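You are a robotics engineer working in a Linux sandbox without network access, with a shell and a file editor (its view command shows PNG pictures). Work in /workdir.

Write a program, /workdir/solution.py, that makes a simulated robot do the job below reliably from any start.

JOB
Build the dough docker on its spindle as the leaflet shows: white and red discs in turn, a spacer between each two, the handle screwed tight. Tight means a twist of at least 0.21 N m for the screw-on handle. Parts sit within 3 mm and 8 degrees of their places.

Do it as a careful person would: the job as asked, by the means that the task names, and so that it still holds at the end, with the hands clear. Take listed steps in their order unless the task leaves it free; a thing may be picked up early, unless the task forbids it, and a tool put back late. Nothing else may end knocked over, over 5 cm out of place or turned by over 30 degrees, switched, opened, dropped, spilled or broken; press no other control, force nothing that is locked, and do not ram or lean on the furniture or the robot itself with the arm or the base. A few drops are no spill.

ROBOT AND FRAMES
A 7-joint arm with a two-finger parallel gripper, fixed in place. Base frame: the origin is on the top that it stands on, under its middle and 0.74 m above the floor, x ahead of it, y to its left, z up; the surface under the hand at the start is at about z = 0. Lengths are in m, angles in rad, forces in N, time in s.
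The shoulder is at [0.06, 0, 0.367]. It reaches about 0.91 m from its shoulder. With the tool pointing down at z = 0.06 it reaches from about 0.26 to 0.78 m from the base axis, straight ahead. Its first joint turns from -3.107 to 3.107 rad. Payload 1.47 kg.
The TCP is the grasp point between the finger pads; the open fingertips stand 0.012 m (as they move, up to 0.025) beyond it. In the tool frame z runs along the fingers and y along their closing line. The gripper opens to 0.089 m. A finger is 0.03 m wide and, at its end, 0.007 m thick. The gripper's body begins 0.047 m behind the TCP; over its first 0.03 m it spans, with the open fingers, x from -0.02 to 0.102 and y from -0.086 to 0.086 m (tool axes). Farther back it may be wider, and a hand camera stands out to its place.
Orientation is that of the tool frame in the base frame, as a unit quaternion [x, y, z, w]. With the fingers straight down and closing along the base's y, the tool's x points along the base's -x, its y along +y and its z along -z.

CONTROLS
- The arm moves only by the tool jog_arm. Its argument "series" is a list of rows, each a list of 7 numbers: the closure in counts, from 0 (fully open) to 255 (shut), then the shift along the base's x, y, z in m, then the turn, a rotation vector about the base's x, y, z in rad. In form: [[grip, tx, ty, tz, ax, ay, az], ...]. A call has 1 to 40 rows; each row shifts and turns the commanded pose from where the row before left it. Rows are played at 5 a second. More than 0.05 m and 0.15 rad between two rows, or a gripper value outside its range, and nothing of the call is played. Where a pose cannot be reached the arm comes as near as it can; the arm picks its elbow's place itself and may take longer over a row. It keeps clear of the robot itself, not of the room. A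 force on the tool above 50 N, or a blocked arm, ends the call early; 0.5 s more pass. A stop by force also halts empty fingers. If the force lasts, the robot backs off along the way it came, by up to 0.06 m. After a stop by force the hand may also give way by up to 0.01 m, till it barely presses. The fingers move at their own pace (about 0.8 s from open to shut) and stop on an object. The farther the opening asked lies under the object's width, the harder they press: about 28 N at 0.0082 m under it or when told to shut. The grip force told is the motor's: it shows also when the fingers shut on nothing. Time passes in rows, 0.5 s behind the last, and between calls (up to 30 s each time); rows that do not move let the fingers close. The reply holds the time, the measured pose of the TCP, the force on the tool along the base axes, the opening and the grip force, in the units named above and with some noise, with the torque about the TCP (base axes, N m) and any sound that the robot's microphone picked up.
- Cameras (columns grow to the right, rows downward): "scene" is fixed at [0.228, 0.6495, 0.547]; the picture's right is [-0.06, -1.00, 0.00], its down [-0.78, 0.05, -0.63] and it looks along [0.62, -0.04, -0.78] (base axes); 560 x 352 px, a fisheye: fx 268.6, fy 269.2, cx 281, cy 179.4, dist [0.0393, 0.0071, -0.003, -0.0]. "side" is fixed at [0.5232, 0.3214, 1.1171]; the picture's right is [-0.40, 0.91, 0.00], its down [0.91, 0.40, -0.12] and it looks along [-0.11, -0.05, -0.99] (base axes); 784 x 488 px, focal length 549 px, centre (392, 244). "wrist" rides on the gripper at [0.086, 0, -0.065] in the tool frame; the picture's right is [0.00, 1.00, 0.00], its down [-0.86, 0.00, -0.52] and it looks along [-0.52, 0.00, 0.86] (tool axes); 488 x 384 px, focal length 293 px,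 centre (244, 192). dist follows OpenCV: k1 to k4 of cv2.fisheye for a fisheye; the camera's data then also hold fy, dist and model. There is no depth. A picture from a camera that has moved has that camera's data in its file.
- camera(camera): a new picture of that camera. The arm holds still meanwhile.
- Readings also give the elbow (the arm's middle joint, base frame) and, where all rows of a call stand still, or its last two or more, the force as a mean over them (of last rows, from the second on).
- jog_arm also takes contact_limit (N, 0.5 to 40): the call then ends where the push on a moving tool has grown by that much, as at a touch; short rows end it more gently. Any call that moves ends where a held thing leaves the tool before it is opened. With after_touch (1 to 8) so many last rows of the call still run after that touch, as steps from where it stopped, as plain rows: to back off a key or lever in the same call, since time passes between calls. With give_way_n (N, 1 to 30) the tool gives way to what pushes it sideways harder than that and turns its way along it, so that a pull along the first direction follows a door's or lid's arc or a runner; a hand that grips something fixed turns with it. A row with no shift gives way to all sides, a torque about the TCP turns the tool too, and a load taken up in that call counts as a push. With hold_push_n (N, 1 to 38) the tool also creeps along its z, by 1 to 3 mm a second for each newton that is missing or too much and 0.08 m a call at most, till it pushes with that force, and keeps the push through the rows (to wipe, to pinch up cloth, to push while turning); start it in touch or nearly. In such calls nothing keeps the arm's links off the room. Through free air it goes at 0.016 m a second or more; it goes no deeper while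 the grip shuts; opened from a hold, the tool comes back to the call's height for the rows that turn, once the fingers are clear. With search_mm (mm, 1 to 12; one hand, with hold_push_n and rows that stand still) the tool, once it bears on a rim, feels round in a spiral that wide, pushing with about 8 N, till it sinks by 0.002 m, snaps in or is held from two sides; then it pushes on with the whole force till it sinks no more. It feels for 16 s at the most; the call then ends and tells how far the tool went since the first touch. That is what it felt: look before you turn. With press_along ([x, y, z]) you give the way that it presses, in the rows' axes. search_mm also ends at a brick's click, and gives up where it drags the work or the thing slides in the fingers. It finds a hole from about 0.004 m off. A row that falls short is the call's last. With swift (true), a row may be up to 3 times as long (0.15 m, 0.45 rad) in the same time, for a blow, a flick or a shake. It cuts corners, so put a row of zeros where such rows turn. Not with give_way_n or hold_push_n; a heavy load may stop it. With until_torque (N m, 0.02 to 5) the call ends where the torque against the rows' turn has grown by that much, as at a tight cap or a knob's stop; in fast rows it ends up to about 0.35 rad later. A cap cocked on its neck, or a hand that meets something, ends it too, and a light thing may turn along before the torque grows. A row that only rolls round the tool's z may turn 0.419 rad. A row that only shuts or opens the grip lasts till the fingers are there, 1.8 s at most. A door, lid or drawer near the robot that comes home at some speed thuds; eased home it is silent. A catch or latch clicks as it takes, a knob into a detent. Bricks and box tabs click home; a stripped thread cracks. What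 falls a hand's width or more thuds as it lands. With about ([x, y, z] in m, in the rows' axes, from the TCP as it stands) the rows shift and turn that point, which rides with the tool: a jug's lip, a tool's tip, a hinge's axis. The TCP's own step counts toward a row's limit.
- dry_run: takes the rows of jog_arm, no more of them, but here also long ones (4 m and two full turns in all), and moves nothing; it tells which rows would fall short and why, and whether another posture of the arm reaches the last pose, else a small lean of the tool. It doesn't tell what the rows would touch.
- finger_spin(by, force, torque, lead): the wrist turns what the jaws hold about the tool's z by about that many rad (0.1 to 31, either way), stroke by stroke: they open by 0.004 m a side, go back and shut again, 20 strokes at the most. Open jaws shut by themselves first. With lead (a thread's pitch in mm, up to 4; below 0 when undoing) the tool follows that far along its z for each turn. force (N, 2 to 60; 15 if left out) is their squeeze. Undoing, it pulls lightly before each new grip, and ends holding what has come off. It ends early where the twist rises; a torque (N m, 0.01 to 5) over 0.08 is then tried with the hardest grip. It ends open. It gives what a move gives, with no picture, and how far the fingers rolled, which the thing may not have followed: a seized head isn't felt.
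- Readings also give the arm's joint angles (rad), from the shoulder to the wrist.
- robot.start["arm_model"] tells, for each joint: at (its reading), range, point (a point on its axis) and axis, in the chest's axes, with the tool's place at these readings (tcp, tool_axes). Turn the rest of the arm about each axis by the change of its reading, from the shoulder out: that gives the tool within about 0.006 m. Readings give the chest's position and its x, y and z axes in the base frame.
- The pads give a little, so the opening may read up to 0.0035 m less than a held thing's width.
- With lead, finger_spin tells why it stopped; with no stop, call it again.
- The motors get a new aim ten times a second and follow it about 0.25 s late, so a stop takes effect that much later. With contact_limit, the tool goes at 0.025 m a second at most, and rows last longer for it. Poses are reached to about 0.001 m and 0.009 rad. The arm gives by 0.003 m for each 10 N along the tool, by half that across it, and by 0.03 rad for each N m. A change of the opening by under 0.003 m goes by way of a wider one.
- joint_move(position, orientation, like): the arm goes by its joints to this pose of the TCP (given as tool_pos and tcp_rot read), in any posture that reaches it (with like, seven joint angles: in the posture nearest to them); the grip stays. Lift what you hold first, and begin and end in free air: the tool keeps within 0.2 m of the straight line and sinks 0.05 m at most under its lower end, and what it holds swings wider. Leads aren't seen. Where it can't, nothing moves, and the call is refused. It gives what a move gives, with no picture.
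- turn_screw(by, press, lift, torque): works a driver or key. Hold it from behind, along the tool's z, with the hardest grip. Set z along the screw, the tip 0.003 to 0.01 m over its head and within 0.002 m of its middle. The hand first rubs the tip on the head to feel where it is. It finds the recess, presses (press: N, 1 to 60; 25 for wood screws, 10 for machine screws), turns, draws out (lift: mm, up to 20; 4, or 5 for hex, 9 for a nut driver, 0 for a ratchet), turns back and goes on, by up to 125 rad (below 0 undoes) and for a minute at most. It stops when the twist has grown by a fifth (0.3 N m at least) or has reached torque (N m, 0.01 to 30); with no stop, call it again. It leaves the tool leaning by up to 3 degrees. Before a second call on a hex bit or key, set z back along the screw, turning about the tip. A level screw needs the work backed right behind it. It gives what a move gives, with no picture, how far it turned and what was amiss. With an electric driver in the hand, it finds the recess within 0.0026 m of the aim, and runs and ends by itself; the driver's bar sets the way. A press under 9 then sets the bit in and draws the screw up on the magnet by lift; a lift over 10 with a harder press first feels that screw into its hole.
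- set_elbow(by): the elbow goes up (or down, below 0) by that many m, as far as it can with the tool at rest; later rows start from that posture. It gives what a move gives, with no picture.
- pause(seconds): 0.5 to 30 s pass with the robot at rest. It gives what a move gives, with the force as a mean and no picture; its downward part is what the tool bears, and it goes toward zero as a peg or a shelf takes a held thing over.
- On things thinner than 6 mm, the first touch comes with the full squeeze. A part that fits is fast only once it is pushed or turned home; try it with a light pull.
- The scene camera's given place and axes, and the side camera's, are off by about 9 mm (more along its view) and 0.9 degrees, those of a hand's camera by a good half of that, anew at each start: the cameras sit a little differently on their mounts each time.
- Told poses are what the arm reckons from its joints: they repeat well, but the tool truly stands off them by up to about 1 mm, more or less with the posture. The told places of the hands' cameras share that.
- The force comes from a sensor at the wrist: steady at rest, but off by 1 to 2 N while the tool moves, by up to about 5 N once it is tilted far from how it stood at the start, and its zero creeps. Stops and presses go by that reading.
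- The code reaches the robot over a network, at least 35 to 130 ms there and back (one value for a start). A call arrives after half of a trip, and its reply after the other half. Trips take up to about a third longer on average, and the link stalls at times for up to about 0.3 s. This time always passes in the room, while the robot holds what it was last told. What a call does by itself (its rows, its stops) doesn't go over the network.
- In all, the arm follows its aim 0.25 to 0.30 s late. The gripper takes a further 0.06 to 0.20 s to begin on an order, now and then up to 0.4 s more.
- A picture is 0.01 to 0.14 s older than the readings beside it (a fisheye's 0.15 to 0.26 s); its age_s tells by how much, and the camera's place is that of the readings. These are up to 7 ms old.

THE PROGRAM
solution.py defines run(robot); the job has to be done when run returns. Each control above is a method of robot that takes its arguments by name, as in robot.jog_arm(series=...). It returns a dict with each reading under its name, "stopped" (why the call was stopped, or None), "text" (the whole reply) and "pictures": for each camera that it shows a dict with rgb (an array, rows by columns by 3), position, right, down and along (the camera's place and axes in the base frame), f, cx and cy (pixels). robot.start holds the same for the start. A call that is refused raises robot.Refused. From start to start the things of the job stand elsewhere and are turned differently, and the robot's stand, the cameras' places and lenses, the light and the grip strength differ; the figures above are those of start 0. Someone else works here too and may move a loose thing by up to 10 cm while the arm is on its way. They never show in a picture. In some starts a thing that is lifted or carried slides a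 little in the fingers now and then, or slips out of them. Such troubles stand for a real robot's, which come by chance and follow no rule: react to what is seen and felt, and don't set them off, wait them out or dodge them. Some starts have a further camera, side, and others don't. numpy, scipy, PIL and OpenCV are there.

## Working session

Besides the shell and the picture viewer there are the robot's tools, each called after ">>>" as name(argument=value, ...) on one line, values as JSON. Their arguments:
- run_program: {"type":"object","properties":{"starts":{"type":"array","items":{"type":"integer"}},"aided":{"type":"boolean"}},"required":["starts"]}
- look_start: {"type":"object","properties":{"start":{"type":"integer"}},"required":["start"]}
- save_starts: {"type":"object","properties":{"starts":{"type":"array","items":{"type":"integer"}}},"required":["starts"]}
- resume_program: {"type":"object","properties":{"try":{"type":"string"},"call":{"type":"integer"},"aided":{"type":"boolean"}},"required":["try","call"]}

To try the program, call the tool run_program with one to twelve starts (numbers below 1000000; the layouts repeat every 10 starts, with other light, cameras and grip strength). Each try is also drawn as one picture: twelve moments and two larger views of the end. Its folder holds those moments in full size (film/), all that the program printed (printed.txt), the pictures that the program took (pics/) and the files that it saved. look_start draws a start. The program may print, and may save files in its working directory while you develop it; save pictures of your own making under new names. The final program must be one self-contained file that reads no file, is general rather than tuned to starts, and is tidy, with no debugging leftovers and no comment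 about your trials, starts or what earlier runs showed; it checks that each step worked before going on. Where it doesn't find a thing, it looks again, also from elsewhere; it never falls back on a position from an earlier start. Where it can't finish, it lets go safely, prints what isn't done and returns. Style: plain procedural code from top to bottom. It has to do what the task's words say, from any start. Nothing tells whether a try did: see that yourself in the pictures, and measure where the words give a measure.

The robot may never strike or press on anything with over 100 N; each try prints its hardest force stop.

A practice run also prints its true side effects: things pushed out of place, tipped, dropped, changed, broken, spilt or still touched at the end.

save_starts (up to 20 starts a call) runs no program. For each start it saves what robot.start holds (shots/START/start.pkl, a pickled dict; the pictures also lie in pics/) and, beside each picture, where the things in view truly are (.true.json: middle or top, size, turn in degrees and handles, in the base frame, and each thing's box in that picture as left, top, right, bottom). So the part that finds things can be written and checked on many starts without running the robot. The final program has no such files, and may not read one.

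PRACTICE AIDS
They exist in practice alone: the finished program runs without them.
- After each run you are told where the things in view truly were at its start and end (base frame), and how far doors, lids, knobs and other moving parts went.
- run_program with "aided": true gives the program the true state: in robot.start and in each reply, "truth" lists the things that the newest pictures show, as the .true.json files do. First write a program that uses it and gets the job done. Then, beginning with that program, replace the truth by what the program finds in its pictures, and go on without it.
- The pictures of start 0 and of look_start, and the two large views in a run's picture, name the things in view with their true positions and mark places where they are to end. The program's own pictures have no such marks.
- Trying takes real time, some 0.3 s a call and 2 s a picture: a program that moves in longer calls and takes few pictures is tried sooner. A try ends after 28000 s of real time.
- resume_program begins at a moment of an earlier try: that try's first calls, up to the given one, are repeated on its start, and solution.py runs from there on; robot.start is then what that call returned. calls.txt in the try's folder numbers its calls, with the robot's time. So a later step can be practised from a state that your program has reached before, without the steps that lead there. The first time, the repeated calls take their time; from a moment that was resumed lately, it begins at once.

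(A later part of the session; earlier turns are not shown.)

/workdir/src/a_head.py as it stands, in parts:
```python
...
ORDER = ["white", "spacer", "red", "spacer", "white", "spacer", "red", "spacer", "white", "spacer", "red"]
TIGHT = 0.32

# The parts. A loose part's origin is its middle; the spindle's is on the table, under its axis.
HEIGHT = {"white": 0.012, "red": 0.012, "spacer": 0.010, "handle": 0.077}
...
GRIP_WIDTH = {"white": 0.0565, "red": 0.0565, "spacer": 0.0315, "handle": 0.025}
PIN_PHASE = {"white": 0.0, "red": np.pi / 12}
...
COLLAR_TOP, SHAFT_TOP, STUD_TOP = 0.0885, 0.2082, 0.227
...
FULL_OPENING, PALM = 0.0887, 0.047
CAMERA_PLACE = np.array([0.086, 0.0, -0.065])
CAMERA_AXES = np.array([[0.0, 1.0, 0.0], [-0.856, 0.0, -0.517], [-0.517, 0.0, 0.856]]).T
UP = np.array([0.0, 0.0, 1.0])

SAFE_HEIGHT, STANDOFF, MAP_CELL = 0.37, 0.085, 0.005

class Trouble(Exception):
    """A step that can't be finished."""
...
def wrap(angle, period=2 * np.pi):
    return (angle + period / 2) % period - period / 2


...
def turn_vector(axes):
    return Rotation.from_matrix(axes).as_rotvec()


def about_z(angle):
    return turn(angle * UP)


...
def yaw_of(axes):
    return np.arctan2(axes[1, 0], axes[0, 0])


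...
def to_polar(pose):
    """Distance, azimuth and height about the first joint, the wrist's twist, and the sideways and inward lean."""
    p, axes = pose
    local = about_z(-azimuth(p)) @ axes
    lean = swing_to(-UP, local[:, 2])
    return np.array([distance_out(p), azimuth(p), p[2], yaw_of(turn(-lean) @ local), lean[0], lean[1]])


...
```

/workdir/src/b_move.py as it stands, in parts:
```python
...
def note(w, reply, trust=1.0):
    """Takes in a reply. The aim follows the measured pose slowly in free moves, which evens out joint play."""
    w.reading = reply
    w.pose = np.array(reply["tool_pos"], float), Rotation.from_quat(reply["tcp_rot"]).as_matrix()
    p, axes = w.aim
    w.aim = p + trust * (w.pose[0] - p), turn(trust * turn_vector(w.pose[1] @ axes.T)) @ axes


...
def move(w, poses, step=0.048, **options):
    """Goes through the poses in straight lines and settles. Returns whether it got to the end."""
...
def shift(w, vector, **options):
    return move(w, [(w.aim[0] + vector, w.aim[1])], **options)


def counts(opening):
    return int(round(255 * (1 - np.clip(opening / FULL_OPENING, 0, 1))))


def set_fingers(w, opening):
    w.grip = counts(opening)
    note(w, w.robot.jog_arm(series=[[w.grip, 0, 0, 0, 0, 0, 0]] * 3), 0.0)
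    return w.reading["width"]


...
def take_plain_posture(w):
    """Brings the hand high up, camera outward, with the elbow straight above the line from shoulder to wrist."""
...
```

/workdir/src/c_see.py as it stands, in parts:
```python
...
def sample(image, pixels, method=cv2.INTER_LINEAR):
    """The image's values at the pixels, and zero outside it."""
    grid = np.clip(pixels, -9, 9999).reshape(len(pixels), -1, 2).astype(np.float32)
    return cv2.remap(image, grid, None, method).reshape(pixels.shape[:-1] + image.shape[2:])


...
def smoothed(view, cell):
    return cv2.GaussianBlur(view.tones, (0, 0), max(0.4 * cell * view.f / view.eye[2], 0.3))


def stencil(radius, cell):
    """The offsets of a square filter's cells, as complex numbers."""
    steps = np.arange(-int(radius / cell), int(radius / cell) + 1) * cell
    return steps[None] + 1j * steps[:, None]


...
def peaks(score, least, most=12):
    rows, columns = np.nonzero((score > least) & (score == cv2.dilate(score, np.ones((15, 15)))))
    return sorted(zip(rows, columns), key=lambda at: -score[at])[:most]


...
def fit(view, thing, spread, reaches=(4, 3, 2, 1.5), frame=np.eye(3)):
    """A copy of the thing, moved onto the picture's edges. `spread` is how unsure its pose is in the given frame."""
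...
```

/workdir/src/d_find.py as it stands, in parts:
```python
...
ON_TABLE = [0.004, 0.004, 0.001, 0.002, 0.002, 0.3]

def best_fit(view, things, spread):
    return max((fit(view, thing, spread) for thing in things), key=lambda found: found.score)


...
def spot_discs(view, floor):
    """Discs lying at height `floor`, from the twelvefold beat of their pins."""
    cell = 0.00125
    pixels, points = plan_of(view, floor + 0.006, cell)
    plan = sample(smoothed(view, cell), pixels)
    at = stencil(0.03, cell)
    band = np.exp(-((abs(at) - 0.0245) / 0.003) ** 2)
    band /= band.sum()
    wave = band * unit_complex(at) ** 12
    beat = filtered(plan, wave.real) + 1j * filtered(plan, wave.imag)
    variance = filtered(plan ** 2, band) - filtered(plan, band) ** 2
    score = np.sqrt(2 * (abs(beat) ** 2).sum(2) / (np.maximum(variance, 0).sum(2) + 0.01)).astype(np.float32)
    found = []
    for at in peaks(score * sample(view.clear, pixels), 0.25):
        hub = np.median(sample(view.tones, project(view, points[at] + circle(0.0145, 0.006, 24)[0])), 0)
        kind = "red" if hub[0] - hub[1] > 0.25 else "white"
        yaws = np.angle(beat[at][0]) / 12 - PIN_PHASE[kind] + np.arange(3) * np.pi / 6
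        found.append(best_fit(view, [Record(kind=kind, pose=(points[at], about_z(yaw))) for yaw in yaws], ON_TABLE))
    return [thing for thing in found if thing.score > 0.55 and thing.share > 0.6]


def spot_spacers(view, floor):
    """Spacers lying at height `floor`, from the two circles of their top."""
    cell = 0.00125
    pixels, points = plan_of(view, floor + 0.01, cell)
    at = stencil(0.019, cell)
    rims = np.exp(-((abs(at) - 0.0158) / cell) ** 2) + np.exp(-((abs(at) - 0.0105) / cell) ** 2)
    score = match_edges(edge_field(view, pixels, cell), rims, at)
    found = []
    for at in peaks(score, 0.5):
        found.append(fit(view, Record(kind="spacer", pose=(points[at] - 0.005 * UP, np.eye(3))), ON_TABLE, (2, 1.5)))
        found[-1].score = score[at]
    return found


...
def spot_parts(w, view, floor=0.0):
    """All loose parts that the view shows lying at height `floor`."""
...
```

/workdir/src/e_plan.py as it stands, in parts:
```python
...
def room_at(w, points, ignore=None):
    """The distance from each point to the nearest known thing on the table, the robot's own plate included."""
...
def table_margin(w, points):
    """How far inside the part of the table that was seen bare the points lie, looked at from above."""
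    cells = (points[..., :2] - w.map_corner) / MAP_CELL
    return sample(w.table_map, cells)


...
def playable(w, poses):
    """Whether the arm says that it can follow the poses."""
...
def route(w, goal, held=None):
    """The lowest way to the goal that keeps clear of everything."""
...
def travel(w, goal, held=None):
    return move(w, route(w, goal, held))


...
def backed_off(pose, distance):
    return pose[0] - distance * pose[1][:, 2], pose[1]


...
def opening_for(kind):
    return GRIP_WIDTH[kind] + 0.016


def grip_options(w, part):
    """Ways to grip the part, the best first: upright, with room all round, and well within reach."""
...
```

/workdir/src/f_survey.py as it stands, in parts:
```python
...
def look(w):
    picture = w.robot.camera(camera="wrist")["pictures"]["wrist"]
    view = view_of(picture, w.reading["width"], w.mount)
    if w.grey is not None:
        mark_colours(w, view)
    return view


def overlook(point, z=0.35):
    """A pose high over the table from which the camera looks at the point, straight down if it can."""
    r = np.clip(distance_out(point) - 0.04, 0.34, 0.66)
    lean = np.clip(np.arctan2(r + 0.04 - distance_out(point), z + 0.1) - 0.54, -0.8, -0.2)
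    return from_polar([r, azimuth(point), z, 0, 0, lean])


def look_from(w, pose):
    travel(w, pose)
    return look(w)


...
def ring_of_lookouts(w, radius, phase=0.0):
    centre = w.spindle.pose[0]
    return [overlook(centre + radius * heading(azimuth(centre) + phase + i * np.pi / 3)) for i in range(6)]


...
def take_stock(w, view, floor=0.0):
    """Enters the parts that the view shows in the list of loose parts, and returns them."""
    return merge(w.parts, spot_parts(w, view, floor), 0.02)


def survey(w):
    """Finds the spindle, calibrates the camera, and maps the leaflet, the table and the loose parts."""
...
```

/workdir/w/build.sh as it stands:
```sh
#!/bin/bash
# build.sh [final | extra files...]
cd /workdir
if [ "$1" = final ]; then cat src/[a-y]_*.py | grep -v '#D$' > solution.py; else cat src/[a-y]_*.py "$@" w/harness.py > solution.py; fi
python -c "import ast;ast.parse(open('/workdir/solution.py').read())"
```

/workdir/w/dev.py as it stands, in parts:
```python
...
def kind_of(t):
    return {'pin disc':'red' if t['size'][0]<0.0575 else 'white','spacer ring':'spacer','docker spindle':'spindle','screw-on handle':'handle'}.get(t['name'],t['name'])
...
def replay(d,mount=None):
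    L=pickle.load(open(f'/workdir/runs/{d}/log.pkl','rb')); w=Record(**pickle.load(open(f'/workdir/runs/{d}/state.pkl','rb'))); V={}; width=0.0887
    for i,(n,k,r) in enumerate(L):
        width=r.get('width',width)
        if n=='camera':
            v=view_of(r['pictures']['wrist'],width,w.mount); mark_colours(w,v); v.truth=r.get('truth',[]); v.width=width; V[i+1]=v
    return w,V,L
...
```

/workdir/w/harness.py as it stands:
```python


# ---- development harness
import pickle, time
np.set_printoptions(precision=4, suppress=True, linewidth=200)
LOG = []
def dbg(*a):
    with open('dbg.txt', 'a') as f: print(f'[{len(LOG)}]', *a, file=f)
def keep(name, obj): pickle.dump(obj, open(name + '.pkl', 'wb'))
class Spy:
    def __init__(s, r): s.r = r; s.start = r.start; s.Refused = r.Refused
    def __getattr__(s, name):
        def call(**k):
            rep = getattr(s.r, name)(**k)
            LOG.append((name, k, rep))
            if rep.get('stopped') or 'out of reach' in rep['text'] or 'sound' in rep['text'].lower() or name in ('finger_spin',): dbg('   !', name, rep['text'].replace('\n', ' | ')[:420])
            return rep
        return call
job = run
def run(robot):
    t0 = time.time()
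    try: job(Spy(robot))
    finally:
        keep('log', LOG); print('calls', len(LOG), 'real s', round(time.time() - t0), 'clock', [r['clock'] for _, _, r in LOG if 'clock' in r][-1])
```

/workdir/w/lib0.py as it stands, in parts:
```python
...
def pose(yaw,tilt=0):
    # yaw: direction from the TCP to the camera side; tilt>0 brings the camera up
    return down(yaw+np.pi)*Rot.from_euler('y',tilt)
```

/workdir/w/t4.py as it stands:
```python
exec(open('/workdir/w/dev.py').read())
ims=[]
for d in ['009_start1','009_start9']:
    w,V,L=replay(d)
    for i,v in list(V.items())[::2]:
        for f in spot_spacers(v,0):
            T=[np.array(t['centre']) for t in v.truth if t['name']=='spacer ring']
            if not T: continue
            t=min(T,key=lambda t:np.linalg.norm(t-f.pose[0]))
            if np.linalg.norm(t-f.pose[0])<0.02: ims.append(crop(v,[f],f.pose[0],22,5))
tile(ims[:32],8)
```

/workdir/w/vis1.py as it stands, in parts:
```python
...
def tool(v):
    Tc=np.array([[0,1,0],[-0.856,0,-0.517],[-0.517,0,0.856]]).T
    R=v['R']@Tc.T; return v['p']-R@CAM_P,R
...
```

View /workdir/w/a.png

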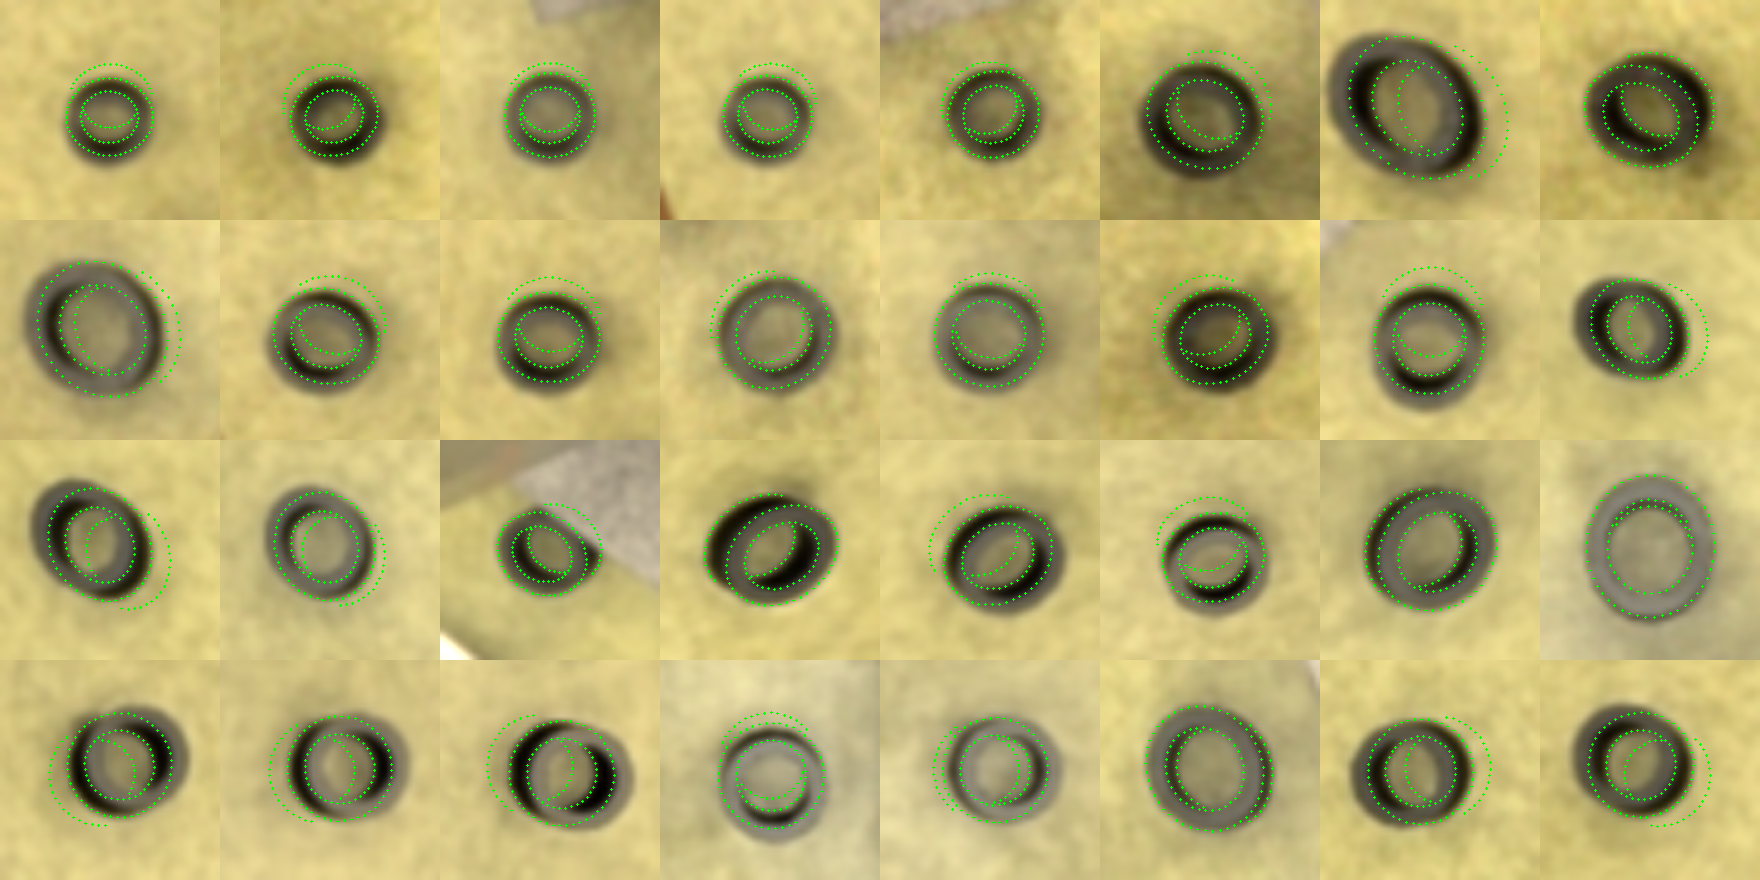

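View /workdir/w/b.png

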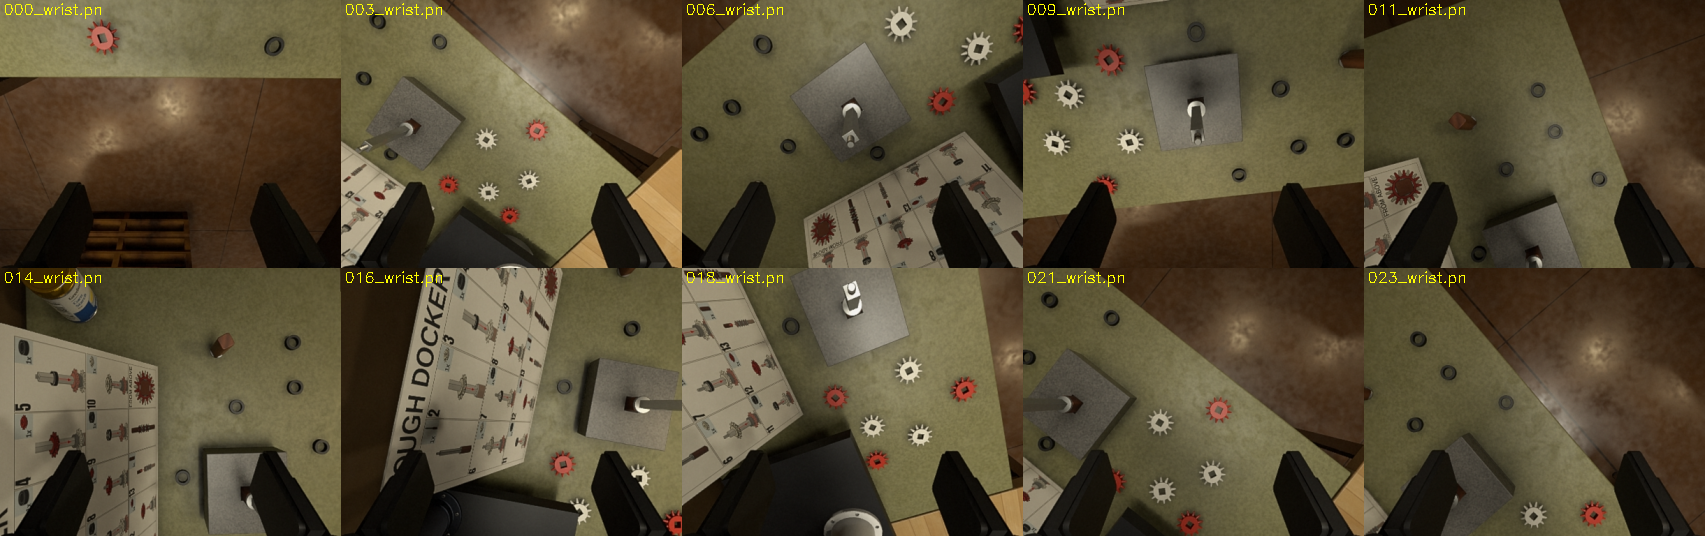

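```bash
cd /workdir; python - <<'E'
s=open('src/d_find.py').read()
s=s.replace('''    plan = sample(smoothed(view, cell), pixels)
    at = stencil(0.03, cell)''','''    plan = sample(smoothed(view, cell), pixels) @ np.float32([[1, 0.3], [-1, 0.3], [0, 0.3]])
    at = stencil(0.03, cell)''')
s=s.replace('''    score = np.sqrt(2 * (abs(beat) ** 2).sum(2) / (np.maximum(variance, 0).sum(2) + 0.01)).astype(np.float32)
    found = []
    for at in peaks(score * sample(view.clear, pixels), 0.25):''','''    score = np.sqrt(2 * abs(beat) ** 2 / (np.maximum(variance, 0) + 0.004)).max(2).astype(np.float32)
    found = []
    for at in peaks(score * sample(view.clear, pixels), 0.35):''')
s=s.replace("np.angle(beat[at][0]) / 12",'np.angle(beat[at][int(kind == "white")]) / 12')
s=s.replace('''        found.append(best_fit(view, [Record(kind=kind, pose=(points[at], about_z(yaw))) for yaw in yaws], ON_TABLE))
''','''        found.append(best_fit(view, [Record(kind=kind, pose=(points[at], about_z(yaw))) for yaw in yaws], ON_TABLE))
        found[-1].hint = score[at]  #D
''')
s=s.replace('''        found.append(fit(view, Record(kind="spacer", pose=(points[at] - 0.005 * UP, np.eye(3))), ON_TABLE, (2, 1.5)))
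        found[-1].score = score[at]
''','''        sight = (points[at] - view.eye) / (view.eye[2] - points[at][2]) * [1, 1, 0]
        middles = [points[at] - 0.005 * UP + drop * sight for drop in (0, 0.005, 0.01)]
        found.append(best_fit(view, [Record(kind="spacer", pose=(p, np.eye(3))) for p in middles], ON_TABLE, (2, 1.5)))
        found[-1].hint = score[at]  #D
''')
s=s.replace('''def best_fit(view, things, spread):
    return max((fit(view, thing, spread) for thing in things), key=lambda found: found.score)''','''def best_fit(view, things, *settings):
    return max((fit(view, thing, *settings) for thing in things), key=lambda found: found.score)''')
open('src/d_find.py','w').write(s)
E
python w/t4.py
cat > w/t5.py <<'E'
exec(open('/workdir/w/dev.py').read())
for d in sys.argv[1:]:
    w,V,L=replay(d); T={}; R={}
    for i,v in V.items():
        F=spot_parts(w,v)
        for t in v.truth:
            k=kind_of(t)
            if k not in HEIGHT: continue
            f=[f for f in F if f.kind==k and np.linalg.norm(f.pose[0]-t['centre'])<0.02]
            R.setdefault((k,*t['centre'][:2]),[]).append('%d:%.2f/%.2f/%.1f'%(i,getattr(f[0],'hint',0),f[0].score,1000*np.linalg.norm(f[0].pose[0]-t['centre'])) if f else '-')
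            if f: F=[x for x in F if x is not f[0]]
        for f in F: print('false',i,f.kind,f.pose[0],f.score)
    for k in sorted(R): print(k,' '.join(R[k]))
E
python w/t5.py 009_start1 009_start9
```

```text
('handle', -0.002, -0.363) 4:0.00/0.77/0.9 - 8:0.00/0.73/0.7 - - - 16:0.00/0.74/0.8 18:0.00/0.78/1.7 20:0.00/0.74/1.0
('red', 0.331, -0.494) 4:0.76/0.86/0.8 6:0.69/0.79/0.6 8:0.78/0.84/1.0 10:0.76/0.86/0.8 12:0.74/0.83/0.8 14:0.65/0.83/1.0 - - 20:0.67/0.75/0.6
('red', 0.389, -0.733) - - - 10:0.73/0.85/0.5 12:0.59/0.80/0.6 - - - 20:0.58/0.74/1.1
('red', 0.484, -0.479) 4:0.72/0.83/0.6 6:0.43/0.72/0.6 - 10:0.69/0.77/0.7 12:0.78/0.87/0.9 14:0.59/0.79/0.9 - - -
('spacer', 0.0, -0.267) 4:0.79/0.73/0.6 - 8:0.73/0.70/0.7 - - - 16:0.74/0.71/0.6 18:0.68/0.71/0.5 -
('spacer', 0.085, -0.335) 4:0.77/0.65/1.2 6:0.73/0.76/0.3 8:0.78/0.73/0.8 - - - 16:0.75/0.70/0.3 18:0.66/0.68/0.9 20:0.80/0.79/0.6
('spacer', 0.159, -0.149) 4:0.79/0.74/1.0 6:0.76/0.73/0.8 8:0.77/0.79/1.1 - - 14:0.81/0.74/0.8 16:0.78/0.74/0.8 18:0.72/0.73/1.1 -
('spacer', 0.186, -0.24) 4:0.79/0.68/0.5 6:0.77/0.82/0.5 8:0.71/0.77/0.8 - - 14:0.79/0.76/0.6 16:0.75/0.71/0.4 18:0.72/0.74/0.8 -
('spacer', 0.245, -0.159) 4:0.77/0.75/1.2 6:0.76/0.76/0.7 - - - 14:0.71/0.69/0.8 16:0.78/0.77/0.6 - -
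('white', 0.28, -0.604) - 6:0.81/0.90/1.1 8:0.80/0.91/0.7 10:0.73/0.94/0.6 12:0.84/0.94/1.0 - - - 20:0.79/0.89/1.3
('white', 0.36, -0.349) 4:0.77/0.92/0.2 6:0.76/0.89/0.7 - 10:0.76/0.89/0.5 12:0.75/0.91/0.4 14:0.81/0.94/0.5 16:0.76/0.89/0.6 - -
('white', 0.374, -0.576) - 6:0.76/0.88/1.1 8:0.79/0.90/0.5 10:0.72/0.94/0.7 12:0.84/0.95/0.6 14:0.77/0.89/0.2 - - 20:0.74/0.86/1.3
('handle', 0.18, 0.709) - - - 9:0.00/0.84/1.4 11:0.00/0.77/1.6 - - - -
('red', 0.123, 0.27) 3:0.48/0.89/1.5 5:0.74/0.81/1.4 7:0.79/0.80/1.6 - - 13:0.78/0.84/1.8 15:0.74/0.83/1.5 - -
('red', 0.155, 0.084) 3:0.39/0.79/1.5 - - - - - 15:0.53/0.80/1.3 17:0.66/0.82/1.4 -
('red', 0.387, 0.188) 3:0.71/0.86/1.5 - - - - - 15:0.68/0.77/1.5 17:0.80/0.86/1.6 19:0.68/0.82/1.2
('spacer', 0.098, 0.436) 3:0.73/0.72/1.1 5:0.81/0.83/1.3 7:0.67/0.64/1.0 9:0.80/0.85/0.5 11:0.72/0.74/0.6 13:0.66/0.76/0.8 15:0.77/0.79/1.0 17:0.78/0.73/0.8 -
('spacer', 0.219, 0.586) 3:0.83/0.80/2.0 5:0.83/0.82/2.1 7:0.77/0.85/1.6 9:0.66/0.65/0.7 11:0.71/0.76/0.9 13:0.80/0.82/1.8 - - 19:0.85/0.80/0.8
('spacer', 0.345, 0.723) - 5:0.82/0.79/3.1 7:0.81/0.81/2.8 9:0.72/0.65/1.3 11:0.76/0.85/2.0 - - - 19:0.82/0.82/1.4
('spacer', 0.348, 0.625) 3:0.83/0.83/2.8 5:0.79/0.86/2.8 7:0.79/0.81/2.2 9:0.66/0.63/1.1 11:0.75/0.85/1.8 - - 17:0.81/0.80/2.5 19:0.81/0.82/1.5
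('spacer', 0.4, 0.495) 3:0.79/0.80/1.5 5:0.75/0.84/1.6 7:0.78/0.84/1.4 9:0.75/0.82/0.7 11:0.73/0.82/1.3 - - 17:0.81/0.85/1.7 19:0.69/0.60/1.0
('white', 0.175, 0.175) 3:0.81/0.95/1.0 5:0.77/0.93/1.0 7:0.76/0.89/1.1 - - 13:0.36/0.68/1.2 15:0.79/0.94/0.9 17:0.85/0.95/1.0 -
('white', 0.271, 0.113) 3:0.80/0.95/1.5 - 7:0.74/0.89/1.4 - - - 15:0.77/0.94/1.4 17:0.79/0.93/1.4 -
('white', 0.288, 0.27) 3:0.80/0.94/1.5 5:0.77/0.90/1.7 7:0.77/0.92/1.2 - - - 15:0.80/0.92/1.4 17:0.81/0.95/1.4 19:0.78/0.93/0.5
```

View /workdir/w/a.png

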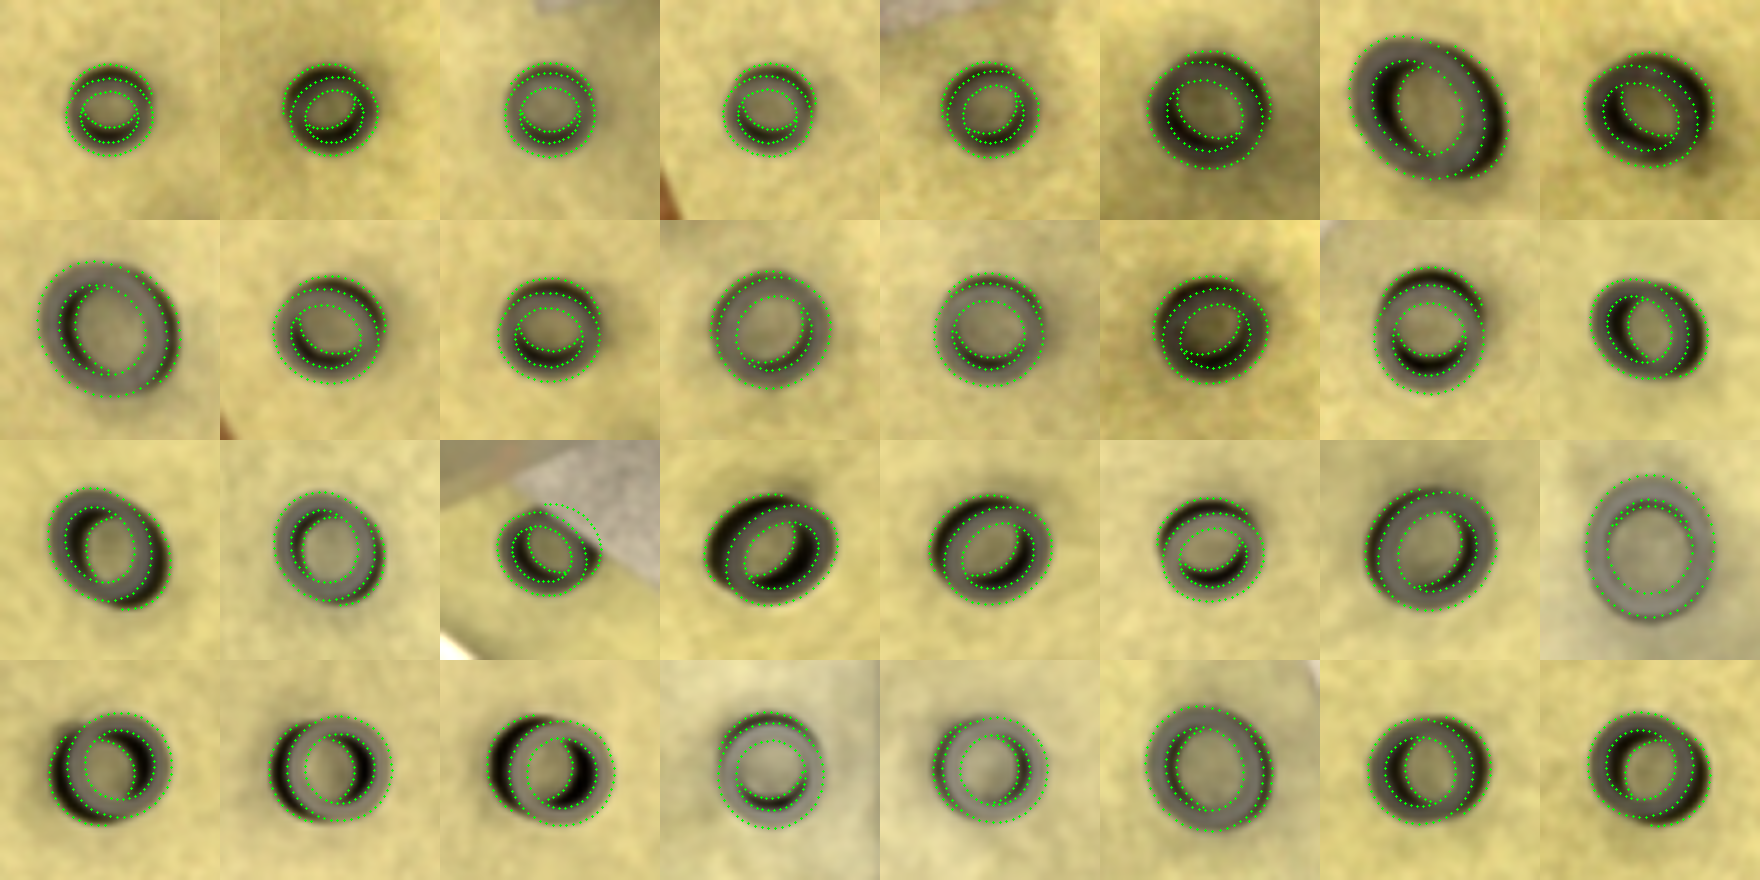

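```bash
cd /workdir; cat > src/g_pick.py <<'E'


# ---------------------------------------------------------------- picking up

def compose(a, b):
    return a[0] + a[1] @ b[0], a[1] @ b[1]


def inverse(pose):
    return -pose[0] @ pose[1], pose[1].T


def apart(a, b):
    return np.linalg.norm(a[0] - b[0]), np.linalg.norm(turn_vector(a[1] @ b[1].T))


def forget(w, part):
    w.parts = [other for other in w.parts if other is not part]


def known(w, kind):
    return [part for part in w.parts if part.kind == kind]


def search(w, kind, near=None):
    """Looks from ever more places until a part of that kind shows."""
    poses = [overlook(near, 0.28)] if near is not None else []
    poses += ring_of_lookouts(w, 0.2, np.pi / 6) + ring_of_lookouts(w, 0.3)
    for pose in poses:
        if known(w, kind):
            return
        take_stock(w, look_from(w, pose))
    if not known(w, kind):
        raise Trouble(f"no {NAME[kind]} was found")


def plan_grip(w, parts):
    """The best grip on any of the parts that the arm can follow, with a liking for the one that the hand is over."""
    options = []
    for part in parts:
        for option in grip_options(w, part):
            option.part, option.standoff = part, backed_off(option.pose, STANDOFF)
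            distance, angle = apart(option.standoff, w.aim)
            option.lined_up = distance < 0.015 and angle < 0.15
            options.append(option)
    for option in sorted(options, key=lambda option: option.cost - 0.15 * option.lined_up)[:25]:
        if playable(w, ([] if option.lined_up else route(w, option.standoff)) + [option.standoff, option.pose]):
            return option
    return None


def holding(w, kind):
    return abs(w.reading["width"] - GRIP_WIDTH[kind]) < 0.004


def close_on(w, option):
    """Goes down round the part, grips and lifts it. Returns it with its pose in the tool frame, or None."""
    part = option.part
    move(w, [backed_off(option.pose, STANDOFF - 0.01)])
    move(w, [option.pose], contact_limit=5)
    dbg("  at grip: off", (w.pose[0] - option.pose[0]) * 1000, w.reading["ft_force"])  #D
    if apart(w.pose, option.pose)[0] > 0.003:
        move(w, [option.standoff])
        return None
    p, axes = compose(inverse((w.pose[0], option.pose[1])), part.pose)
    set_fingers(w, 0)
    dbg("  closed", w.reading["width"], w.reading["ft_force"])  #D
    if holding(w, part.kind):
        held = Record(kind=part.kind, pose=(p * [1, 0, 1], axes), tilt=option.tilt)
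        forget(w, part)
        move(w, [(w.aim[0] + 0.004 * UP, w.aim[1]), option.standoff], step=0.02)
        return held
    set_fingers(w, opening_for(part.kind))
    move(w, [option.standoff])
    return None


def pick(w, kind):
    """Finds a part of that kind, looks at it from close by and picks it up."""
    near, sure = None, []
    for _ in range(14):
        search(w, kind, near)
        option = plan_grip(w, sure or known(w, kind))
        if option is None:
            raise Trouble(f"there is no room to grip a {NAME[kind]}")
        dbg("pick", kind, option.part.pose[0], "twist %.2f tilt %.2f room %.3f cost %.2f" % (to_polar(option.pose)[3], option.tilt, option.room, option.cost), option.lined_up)  #D
        near = option.part.pose[0]
        if sure and option.lined_up:
            held, sure = close_on(w, option), []
            if held:
                return held
            continue
        w.grip = counts(opening_for(kind))
        travel(w, option.standoff)
        sure = [part for part in take_stock(w, look(w)) if part is option.part]
        if not sure:
            forget(w, option.part)
    raise Trouble(f"a {NAME[kind]} couldn't be picked up")
E
cat > src/h_mount.py <<'E'


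# ---------------------------------------------------------------- putting parts on the spindle

IN_HAND = [0.003, 0.001, 0.003, 0.02, 0.1, 0.03]
SPINDLE_SPREAD = [0.003, 0.003, 0.0015, 0.003, 0.003, 0.03]


def measure_held(w, view, held):
    """Updates where the part sits in the fingers."""
    guess = Record(kind=held.kind, pose=compose(view.tool, held.pose))
    found = fit(view, guess, IN_HAND, (6, 4, 3, 2, 1.5), view.tool[1])
    pose = compose(inverse(view.tool), found.pose)
    dbg("  held", pose[0] * 1000, "change", (pose[0] - held.pose[0]) * 1000, np.degrees(turn_vector(pose[1] @ held.pose[1].T)).round(1), "score %.2f share %.2f" % (found.score, found.share))  #D
    held.pose = pose
    return found


def measure_spindle(w, view):
    found = fit(view, w.spindle, SPINDLE_SPREAD, (4, 3, 2, 1.5))
    dbg("  spindle", (found.pose[0] + found.pose[1][:, 2] * SHAFT_TOP - w.spindle.pose[0] - SHAFT_TOP * UP) * 1000, np.degrees(turn_vector(found.pose[1] @ w.spindle.pose[1].T)).round(2), "score %.2f share %.2f" % (found.score, found.share))  #D
    return found


def hand_for(held, axis, yaw, z):
    """The hand's pose that has the held part level on the axis, turned to `yaw`, with its underside at height z."""
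    return compose((axis + (z + HEIGHT[held.kind] / 2) * UP, about_z(yaw)), inverse(held.pose))


def threading_yaw(w, held):
    """A turn of the part that fits the shaft, suits the wrist, and shows the camera bare table behind the part."""
    count = 4 if held.kind in PIN_PHASE else 16
    costs = {}
    for yaw in yaw_of(w.spindle.pose[1]) + np.arange(count) * 2 * np.pi / count:
        poses = [hand_for(held, w.spindle.pose[0], yaw, z) for z in (HOVER, 0.16)]
        eye, part = compose(poses[0], (CAMERA_PLACE, CAMERA_AXES))[0], compose(poses[0], held.pose)[0]
        behind = part + (part - eye) * part[2] / (eye[2] - part[2])
        backdrop = min(table_margin(w, behind[None])[0], room_at(w, behind), 0.06)
        costs[yaw] = 0.01 * abs(to_polar(poses[0])[3]) - backdrop + 9 * (not all(map(in_reach, poses)))
    return min(costs, key=costs.get)


def palm_limit(held):
    """How low the part's underside can be guided before the tip of the spindle nears the gripper's body."""
    reach = (held.pose[0][2] + PALM) / max(abs(held.pose[1][2, 2]), 0.8)
    return STUD_TOP + 0.005 - reach - HEIGHT[held.kind] / 2


def line_up(w, held):
    """Brings the part over the spindle and measures both in one picture. Returns the spindle's axis and the part's yaw."""
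    yaw = threading_yaw(w, held)
    travel(w, hand_for(held, w.spindle.pose[0], yaw, HOVER), held)
    view = look(w)
    measure_held(w, view, held)
    spindle = measure_spindle(w, view)
    axis = spindle.pose[0] + SHAFT_TOP * (spindle.pose[1][:, 2] - UP)
    return axis, yaw + wrap(yaw_of(spindle.pose[1]) - yaw_of(w.spindle.pose[1]))


def underside(w, held, axis):
    return compose(w.pose, held.pose)[0][2] - HEIGHT[held.kind] / 2 - axis[2]


def thread(w, held):
    axis, yaw = line_up(w, held)
    move(w, [hand_for(held, axis, yaw, STUD_TOP + 0.006)])
    lowest = max(palm_limit(held), w.spindle.stack_top - 0.001)
    for z, force in ((SHAFT_TOP + 0.003, 4), (lowest, 9)):
        goal = hand_for(held, axis, yaw, z)
        ok = move(w, [goal], contact_limit=force)
        dbg("  down", ok, "z %.4f of %.4f" % (underside(w, held, axis), z), "off", (w.pose[0] - goal[0])[:2] * 1000, w.reading["ft_force"], w.reading["width"])  #D
    if underside(w, held, axis) > lowest + 0.004:
        raise Trouble("stuck")
    set_fingers(w, GRIP_WIDTH[held.kind] + 0.012)
    move(w, [hand_for(held, axis, yaw, HOVER)])
    view = look(w)
    for z in (0, 0.01, 0.02):
        guess = Record(kind=held.kind, pose=(axis + (w.spindle.stack_top + z + HEIGHT[held.kind] / 2) * UP, about_z(yaw)))
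        found = fit(view, guess, [0.001, 0.001, 0.004, 0.01, 0.01, 0.03])
        dbg("  stack", z, (found.pose[0] - guess.pose[0]) * 1000, "score %.2f share %.2f" % (found.score, found.share))  #D
    w.spindle.stack_top += HEIGHT[held.kind]


def screw_on(w, held):
    axis, yaw = line_up(w, held)
    move(w, [hand_for(held, axis, yaw, STUD_TOP + 0.006)])
    goal = hand_for(held, axis, yaw, w.spindle.stack_top)
    ok = move(w, [goal], contact_limit=4)
    dbg("  down", ok, "z %.4f" % underside(w, held, axis), "off", (w.pose[0] - goal[0])[:2] * 1000, w.reading["ft_force"], w.reading["width"])  #D
    for _ in range(5):
        reply = w.robot.finger_spin(by=31, force=20, torque=TIGHT, lead=1.25)
        note(w, reply)
        dbg("  spun", "z %.4f" % underside(w, held, axis), reply["text"])  #D
        if reply["stopped"] or "twist" in reply["text"]:
            break
    set_fingers(w, 0.06)
    shift(w, 0.07 * UP)
    look(w)
E
cat > src/y_run.py <<'E'


# ---------------------------------------------------------------- the job

def run(robot):
    w = Record(robot=robot, aim=(np.zeros(3), np.eye(3)), grip=0, mount=np.zeros(6), grey=None,
               spindle=None, leaflet=None, parts=[])
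    note(w, robot.start)
    try:
        take_plain_posture(w)
        survey(w)
        keep("state", {k: v for k, v in vars(w).items() if k != "robot"})  #D
        for kind in ORDER:
            thread(w, pick(w, kind))
        screw_on(w, pick(w, "handle"))
    except Trouble as trouble:
        print("Not done:", trouble)
E
python - <<'E'
s=open('/workdir/src/a_head.py').read()
s=s.replace("SAFE_HEIGHT, STANDOFF, MAP_CELL = 0.37, 0.085, 0.005","SAFE_HEIGHT, HOVER, STANDOFF, MAP_CELL = 0.37, 0.25, 0.085, 0.005")
s=s.replace("TIGHT = 0.32\n",'NAME = {"white": "white disc", "red": "red disc", "spacer": "spacer", "handle": "handle"}\nTIGHT = 0.32\n')
open('/workdir/src/a_head.py','w').write(s)
E
w/build.sh
```

```text
(no output)
```

>>> run_program(starts=[6], aided=true)

```text
start 6: the program ran to its end; ended at 272 s after 176 calls; force stops 0; side effects: docker spacer is still touched; picture: runs/010_start6/film.png
truly, at the start (base frame, m): pin disc middle [0.531, 0.01, 0.006], turned -154.0 degrees; spacer ring middle [0.415, 0.021, 0.005], turned 156.0 degrees; pin disc middle [0.586, -0.099, 0.006], turned 173.0 degrees; spacer ring middle [0.291, -0.101, 0.005], turned -180.0 degrees; pin disc middle [0.639, -0.195, 0.006], turned -116.0 degrees; spacer ring middle [0.194, 0.05, 0.005], turned -155.0 degrees; pin disc middle [0.636, 0.016, 0.006], turned -117.0 degrees; spacer ring middle [0.299, -0.188, 0.005], turned -169.0 degrees; pin disc middle [0.736, -0.018, 0.006], turned -81.0 degrees; spacer ring middle [0.218, -0.141, 0.005], turned -173.0 degrees; pin disc middle [0.778, -0.27, 0.006], turned -45.0 degrees; screw-on handle middle [0.127, -0.273, 0.039], turned 179.0 degrees; docker spindle middle [0.43, -0.13, 0.12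], turned -180.0 degrees; granite holder middle [0.43, -0.13, 0.028], turned -180.0 degrees; leaflet middle [0.5, -0.376, 0.133], turned 178.0 degrees
truly, at the end (base frame, m): pin disc middle [0.43, -0.13, 0.182], turned -180.0 degrees; spacer ring middle [0.43, -0.129, 0.106], turned 166.0 degrees; pin disc middle [0.43, -0.13, 0.16], turned -180.0 degrees; spacer ring middle [0.43, -0.13, 0.149], turned -105.0 degrees; pin disc middle [0.43, -0.13, 0.139], turned -89.0 degrees; spacer ring middle [0.427, -0.132, 0.214], turned 67.0 degrees; pin disc middle [0.43, -0.13, 0.117], turned -90.0 degrees; spacer ring middle [0.43, -0.129, 0.128], turned -162.0 degrees; pin disc middle [0.43, -0.13, 0.095], turned -90.0 degrees; spacer ring middle [0.43, -0.13, 0.171], turned -84.0 degrees; pin disc middle [0.778, -0.27, 0.006], turned -45.0 degrees; screw-on handle middle [0.127, -0.273, 0.039], turned 179.0 degrees; docker spindle middle [0.43, -0.13, 0.12], turned -180.0 degrees; granite holder middle [0.43, -0.13, 0.028], turned -180.0 degrees; leaflet middle [0.5, -0.376, 0.133], turned 178.0 degrees
Not done: stuck
calls 176 real s 424 clock 272.3
```

```bash
cd /workdir; cat runs/010_start6/dbg.txt | grep -v 'stack 0.0[12]' | cut -c1-260
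```

```text
[19] mount [ 4.0128  0.2594  5.1339 -0.6611 -2.7597  3.7874] sightings 33 misfit [0.0959 0.4112]
[19] mount [ 4.0128  0.2558  5.1994 -0.6818 -2.7886  3.7583] sightings 33 misfit [0.092 0.429]
[19] spindle [ 0.429  -0.1307 -0.0001] 0.08525263517497658 leaflet [ 0.5025 -0.2797  4.6824]
[19] parts [('whi', [0.529, 0.009]), ('whi', [0.638, -0.195]), ('red', [0.585, -0.1]), ('red', [0.635, 0.015]), ('spa', [0.217, -0.142]), ('spa', [0.298, -0.189]), ('spa', [0.289, -0.102]), ('spa', [0.192, 0.049]), ('spa', [0.414, 0.02]), ('han', [0.127, -0.27
[20] pick white [ 0.7353 -0.0188  0.0057] twist -0.07 tilt 0.00 room 0.038 cost 0.00 False
[23] pick white [ 0.7357 -0.0184  0.0062] twist -0.07 tilt 0.00 room 0.039 cost 0.00 True
[25]   at grip: off [-0.5103 -0.5755 -0.1611] [0.2, -0.1, 0.0]
[26]   closed 0.0564 [0.2, -0.1, 0.2]
[29]   held [ 1.1971  0.0029 16.4231] change [ 0.7447  0.0029 -0.6995] [-0.4 -0.1 -0. ] score 0.45 share 0.95
[29]   spindle [ 0.1648  0.4504 -0.4134] [-0.16  0.05  0.03] score 0.69 share 0.99
[31]   down True z 0.2111 of 0.2112 off [-0.1507 -0.0476] [0.3, -0.1, -0.4] 0.0564
[32]   down True z 0.1623 of 0.1626 off [0.3493 0.2524] [0.5, -0.1, 0.0] 0.0564
[35]   stack 0 [0.0605 0.0446 1.2769] score 0.64 share 1.00
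[36] pick spacer [0.414  0.0198 0.0048] twist 0.00 tilt 0.00 room 0.016 cost 0.00 False
[39] pick spacer [0.4143 0.0205 0.0044] twist -0.00 tilt 0.00 room 0.016 cost 0.00 True
[41]   at grip: off [ 0.2452 -0.3403  0.0369] [0.0, -0.3, 0.2]
[42]   closed 0.0319 [0.0, 0.1, 0.1]
[45]   held [-1.0403 -0.0597 22.3639] change [-0.8152 -0.0597  0.9552] [-0.5 -1.4 -0. ] score 0.71 share 0.86
[45]   spindle [-0.0044 -0.0831 -0.9488] [ 0.02 -0.04 -0.07] score 0.68 share 0.97
[47]   down True z 0.2108 of 0.2112 off [0.049  0.2208] [0.3, 0.1, 0.0] 0.0319
[48]   down True z 0.1579 of 0.1576 off [0.249  0.0208] [0.1, 0.0, 0.0] 0.0319
[51]   stack 0 [-0.6164 -0.6841 -0.622 ] score 0.49 share 1.00
[52] pick red [0.635  0.0154 0.0055] twist 0.02 tilt 0.00 room 0.038 cost 0.00 False
[55] pick red [0.6355 0.015  0.0063] twist 0.04 tilt 0.00 room 0.039 cost 0.00 True
[57]   at grip: off [ 0.3411 -0.0808 -0.3822] [0.2, -0.1, 0.1]
[58]   closed 0.0564 [0.7, -0.6, 2.4]
[61]   held [ 0.4078  0.0877 17.6249] change [0.7433 0.0877 0.7233] [-0.2  0.  -0.2] score 0.61 share 0.96
[61]   spindle [ 0.1219  0.2589 -0.2697] [-0.14  0.06 -0.13] score 0.60 share 0.96
[63]   down True z 0.2109 of 0.2112 off [-0.1744  0.4256] [0.3, -0.1, 0.2] 0.0564
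[64]   down True z 0.1619 of 0.1614 off [-0.0744 -0.3744] [0.1, -0.1, 0.0] 0.0564
[67]   stack 0 [-0.1229 -0.5856 -0.508 ] score 0.62 share 1.00
[68] pick spacer [ 0.2976 -0.1886  0.0047] twist 0.26 tilt 0.00 room 0.021 cost 0.01 False
[71] pick spacer [ 0.2978 -0.1881  0.0042] twist 0.26 tilt 0.00 room 0.021 cost 0.01 True
[73]   at grip: off [0.2275 0.3614 0.3333] [0.2, 0.1, 0.0]
[74]   closed 0.0319 [0.1, 0.1, 0.2]
[77]   held [-1.8314  0.0009 22.6041] change [-1.7657  0.0009  0.8991] [-0.4 -1.7 -0. ] score 0.67 share 0.85
[77]   spindle [ 0.1805  0.6814 -0.5054] [-0.14  0.02 -0.08] score 0.69 share 0.97
[79]   down True z 0.2111 of 0.2112 off [0.2041 0.3291] [0.0, -0.2, 0.0] 0.0319
[80]   down True z 0.1576 of 0.1574 off [-0.1959  0.5291] [-0.2, -0.1, -0.2] 0.0319
[83]   stack 0 [0.1562 0.3163 0.9426] score 0.52 share 1.00
[84] pick white [ 0.6385 -0.1951  0.0058] twist 0.14 tilt 0.00 room 0.036 cost 0.00 False
[87] pick white [ 0.6386 -0.1953  0.0062] twist 0.14 tilt 0.00 room 0.036 cost 0.00 True
[89]   at grip: off [ 0.0747 -0.2287  0.2495] [0.1, 0.0, 0.3]
[90]   closed 0.0564 [0.1, -0.2, 0.3]
[93]   held [-0.2935 -0.0818 17.2001] change [-0.1784 -0.0818 -0.3332] [-0.2  0.2 -0.1] score 0.53 share 0.95
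[93]   spindle [-0.1685  0.0501  0.6159] [-0.15 -0.08 -0.15] score 0.57 share 0.98
[95]   down True z 0.2114 of 0.2112 off [-0.1195  0.1026] [0.1, -0.2, 0.1] 0.0564
[96]   down True z 0.1621 of 0.1618 off [-0.5195  0.4026] [0.4, 0.1, 0.0] 0.0564
[99]   stack 0 [ 0.536  -0.0396  0.1786] score 0.68 share 1.00
[100] pick spacer [ 0.2895 -0.1014  0.0036] twist -0.26 tilt 0.00 room 0.019 cost 0.01 False
[103] pick spacer [ 0.2894 -0.1016  0.0041] twist -0.26 tilt 0.00 room 0.019 cost 0.01 True
[105]   at grip: off [-0.0715 -0.1416  0.4503] [-0.1, -0.3, 0.2]
[106]   closed 0.0316 [0.0, 0.1, 0.2]
[109]   held [-1.259  -0.0892 22.366 ] change [-1.2257 -0.0892  0.544 ] [-0.3 -1.6 -0. ] score 0.69 share 0.84
[109]   spindle [-0.1363  0.0619 -1.0021] [-0.03 -0.02 -0.04] score 0.61 share 0.96
[111]   down True z 0.2114 of 0.2112 off [-0.2241 -0.2611] [0.0, -0.1, -0.1] 0.0313
[112]   down True z 0.1579 of 0.1576 off [-0.0241 -0.2611] [0.2, 0.0, 0.0] 0.0313
[115]   stack 0 [-0.4849  0.841   0.4589] score 0.52 share 1.00
[116] pick red [ 0.5845 -0.1002  0.0058] twist 0.05 tilt 0.00 room 0.038 cost 0.00 False
[119] pick red [ 0.585  -0.0998  0.0056] twist 0.07 tilt 0.00 room 0.038 cost 0.00 True
[121]   at grip: off [-0.2011 -0.0232  0.2808] [-0.1, -0.1, 0.3]
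[122]   closed 0.0564 [0.0, 0.0, 0.5]
[125]   held [ 1.234  -0.0436 16.3722] change [ 1.037  -0.0436 -1.1924] [0.1 0.1 0.4] score 0.69 share 0.95
[125]   spindle [0.129  0.4247 0.9375] [-0.24  0.02 -0.14] score 0.61 share 1.00
[127]   down True z 0.2112 of 0.2112 off [0.0664 0.12  ] [0.0, -0.1, 0.0] 0.0564
[128]   down True z 0.1623 of 0.1626 off [-0.3336  0.22  ] [0.1, -0.2, -0.3] 0.0564
[131]   stack 0 [ 0.2432 -0.2388 -1.4355] score 0.70 share 1.00
[132] pick spacer [ 0.2169 -0.1418  0.0043] twist 0.00 tilt -0.10 room 0.037 cost 0.10 False
[135] pick spacer [ 0.217  -0.1415  0.004 ] twist 0.00 tilt -0.10 room 0.036 cost 0.10 True
[137]   at grip: off [ 0.0486 -0.4961  0.3864] [-0.4, 0.0, -0.1]
[138]   closed 0.0313 [-0.5, -0.1, 0.3]
[141]   held [-0.2194 -0.039  23.5984] change [-2.1067 -0.039   0.8732] [-0.1 -1.8  0. ] score 0.66 share 0.85
[141]   spindle [ 0.2997  0.1129 -0.4388] [-0.1   0.02 -0.19] score 0.65 share 0.89
[143]   down True z 0.2113 of 0.2112 off [0.0981 0.5082] [-0.3, 0.0, 0.1] 0.0313
[144]   down True z 0.1659 of 0.1655 off [-0.2019 -0.0918] [-0.5, -0.6, 0.0] 0.0313
[147]   stack 0 [0.3445 0.3451 0.6705] score 0.49 share 1.00
[148] pick white [0.5286 0.0096 0.0055] twist 0.18 tilt 0.00 room 0.017 cost 0.00 False
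[151] pick white [0.5297 0.0097 0.006 ] twist 0.17 tilt 0.00 room 0.018 cost 0.00 True
[153]   at grip: off [ 0.0536 -0.4784 -0.0131] [0.0, -0.2, 0.0]
[154]   closed 0.0564 [-0.1, -0.2, 0.3]
[157]   held [ 1.403   0.0419 16.8132] change [ 1.3627  0.0419 -0.4574] [ 0.1 -0.1 -0.1] score 0.53 share 0.95
[157]   spindle [ 0.111   0.407  -0.3339] [-0.12 -0.02  0.03] score 0.62 share 0.98
[159]   down True z 0.2118 of 0.2112 off [0.0317 0.2561] [-0.1, -0.2, 0.0] 0.0564
[160]    ! jog_arm clock: 247.5 | tool_pos: [0.4284, -0.1302, 0.1999] | tcp_rot: [0.991, -0.131, 0.001, 0.003] | ft_force: [0.0, 0.1, 0.8] | ft_torque: [0.06, 0.01, 0.01] | width: 0.0564 | grasp_force: 27.5 | joint angles: [0.021, -0.058, -0.36, 2.51, -0.04, 0
[160]   down False z 0.1775 of 0.1755 off [ 0.6317 -0.3439] [0.0, 0.1, 0.8] 0.0564
[163]   stack 0 [-0.1119 -0.4859  0.2468] score 0.58 share 1.00
[164] pick spacer [0.1934 0.0493 0.0048] twist -0.79 tilt -0.36 room 0.019 cost 0.39 False
[167] pick spacer [0.1921 0.0499 0.0037] twist -0.79 tilt -0.36 room 0.018 cost 0.39 True
[169]   at grip: off [-0.1802  0.2093 -0.4796] [-0.5, 0.3, 0.1]
[170]   closed 0.0313 [-0.2, -0.3, 5.7]
[173]   held [ 7.6183 -0.1853 24.1949] change [-2.5529 -0.1853  2.8057] [ 0. -2. -0.] score 0.65 share 0.84
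[173]   spindle [ 1.1853  1.054  -1.1571] [-0.21 -0.04 -0.27] score 0.74 share 0.70
[175]   down True z 0.2113 of 0.2112 off [-0.3846 -0.2361] [0.3, -0.5, 0.4] 0.0313
[176]    ! jog_arm clock: 272.3 | tool_pos: [0.4308, -0.1299, 0.237] | tcp_rot: [-0.174, 0.971, 0.026, 0.159] | ft_force: [0.0, -0.5, 0.2] | ft_torque: [0.08, 0.01, 0.03] | width: 0.0313 | grasp_force: 27.8 | joint angles: [-0.442, -0.25, 0.042, 2.662, 0.459, 
[176]   down False z 0.2079 of 0.1875 off [ 1.1154 -0.2361] [0.0, -0.5, 0.2] 0.0313
```

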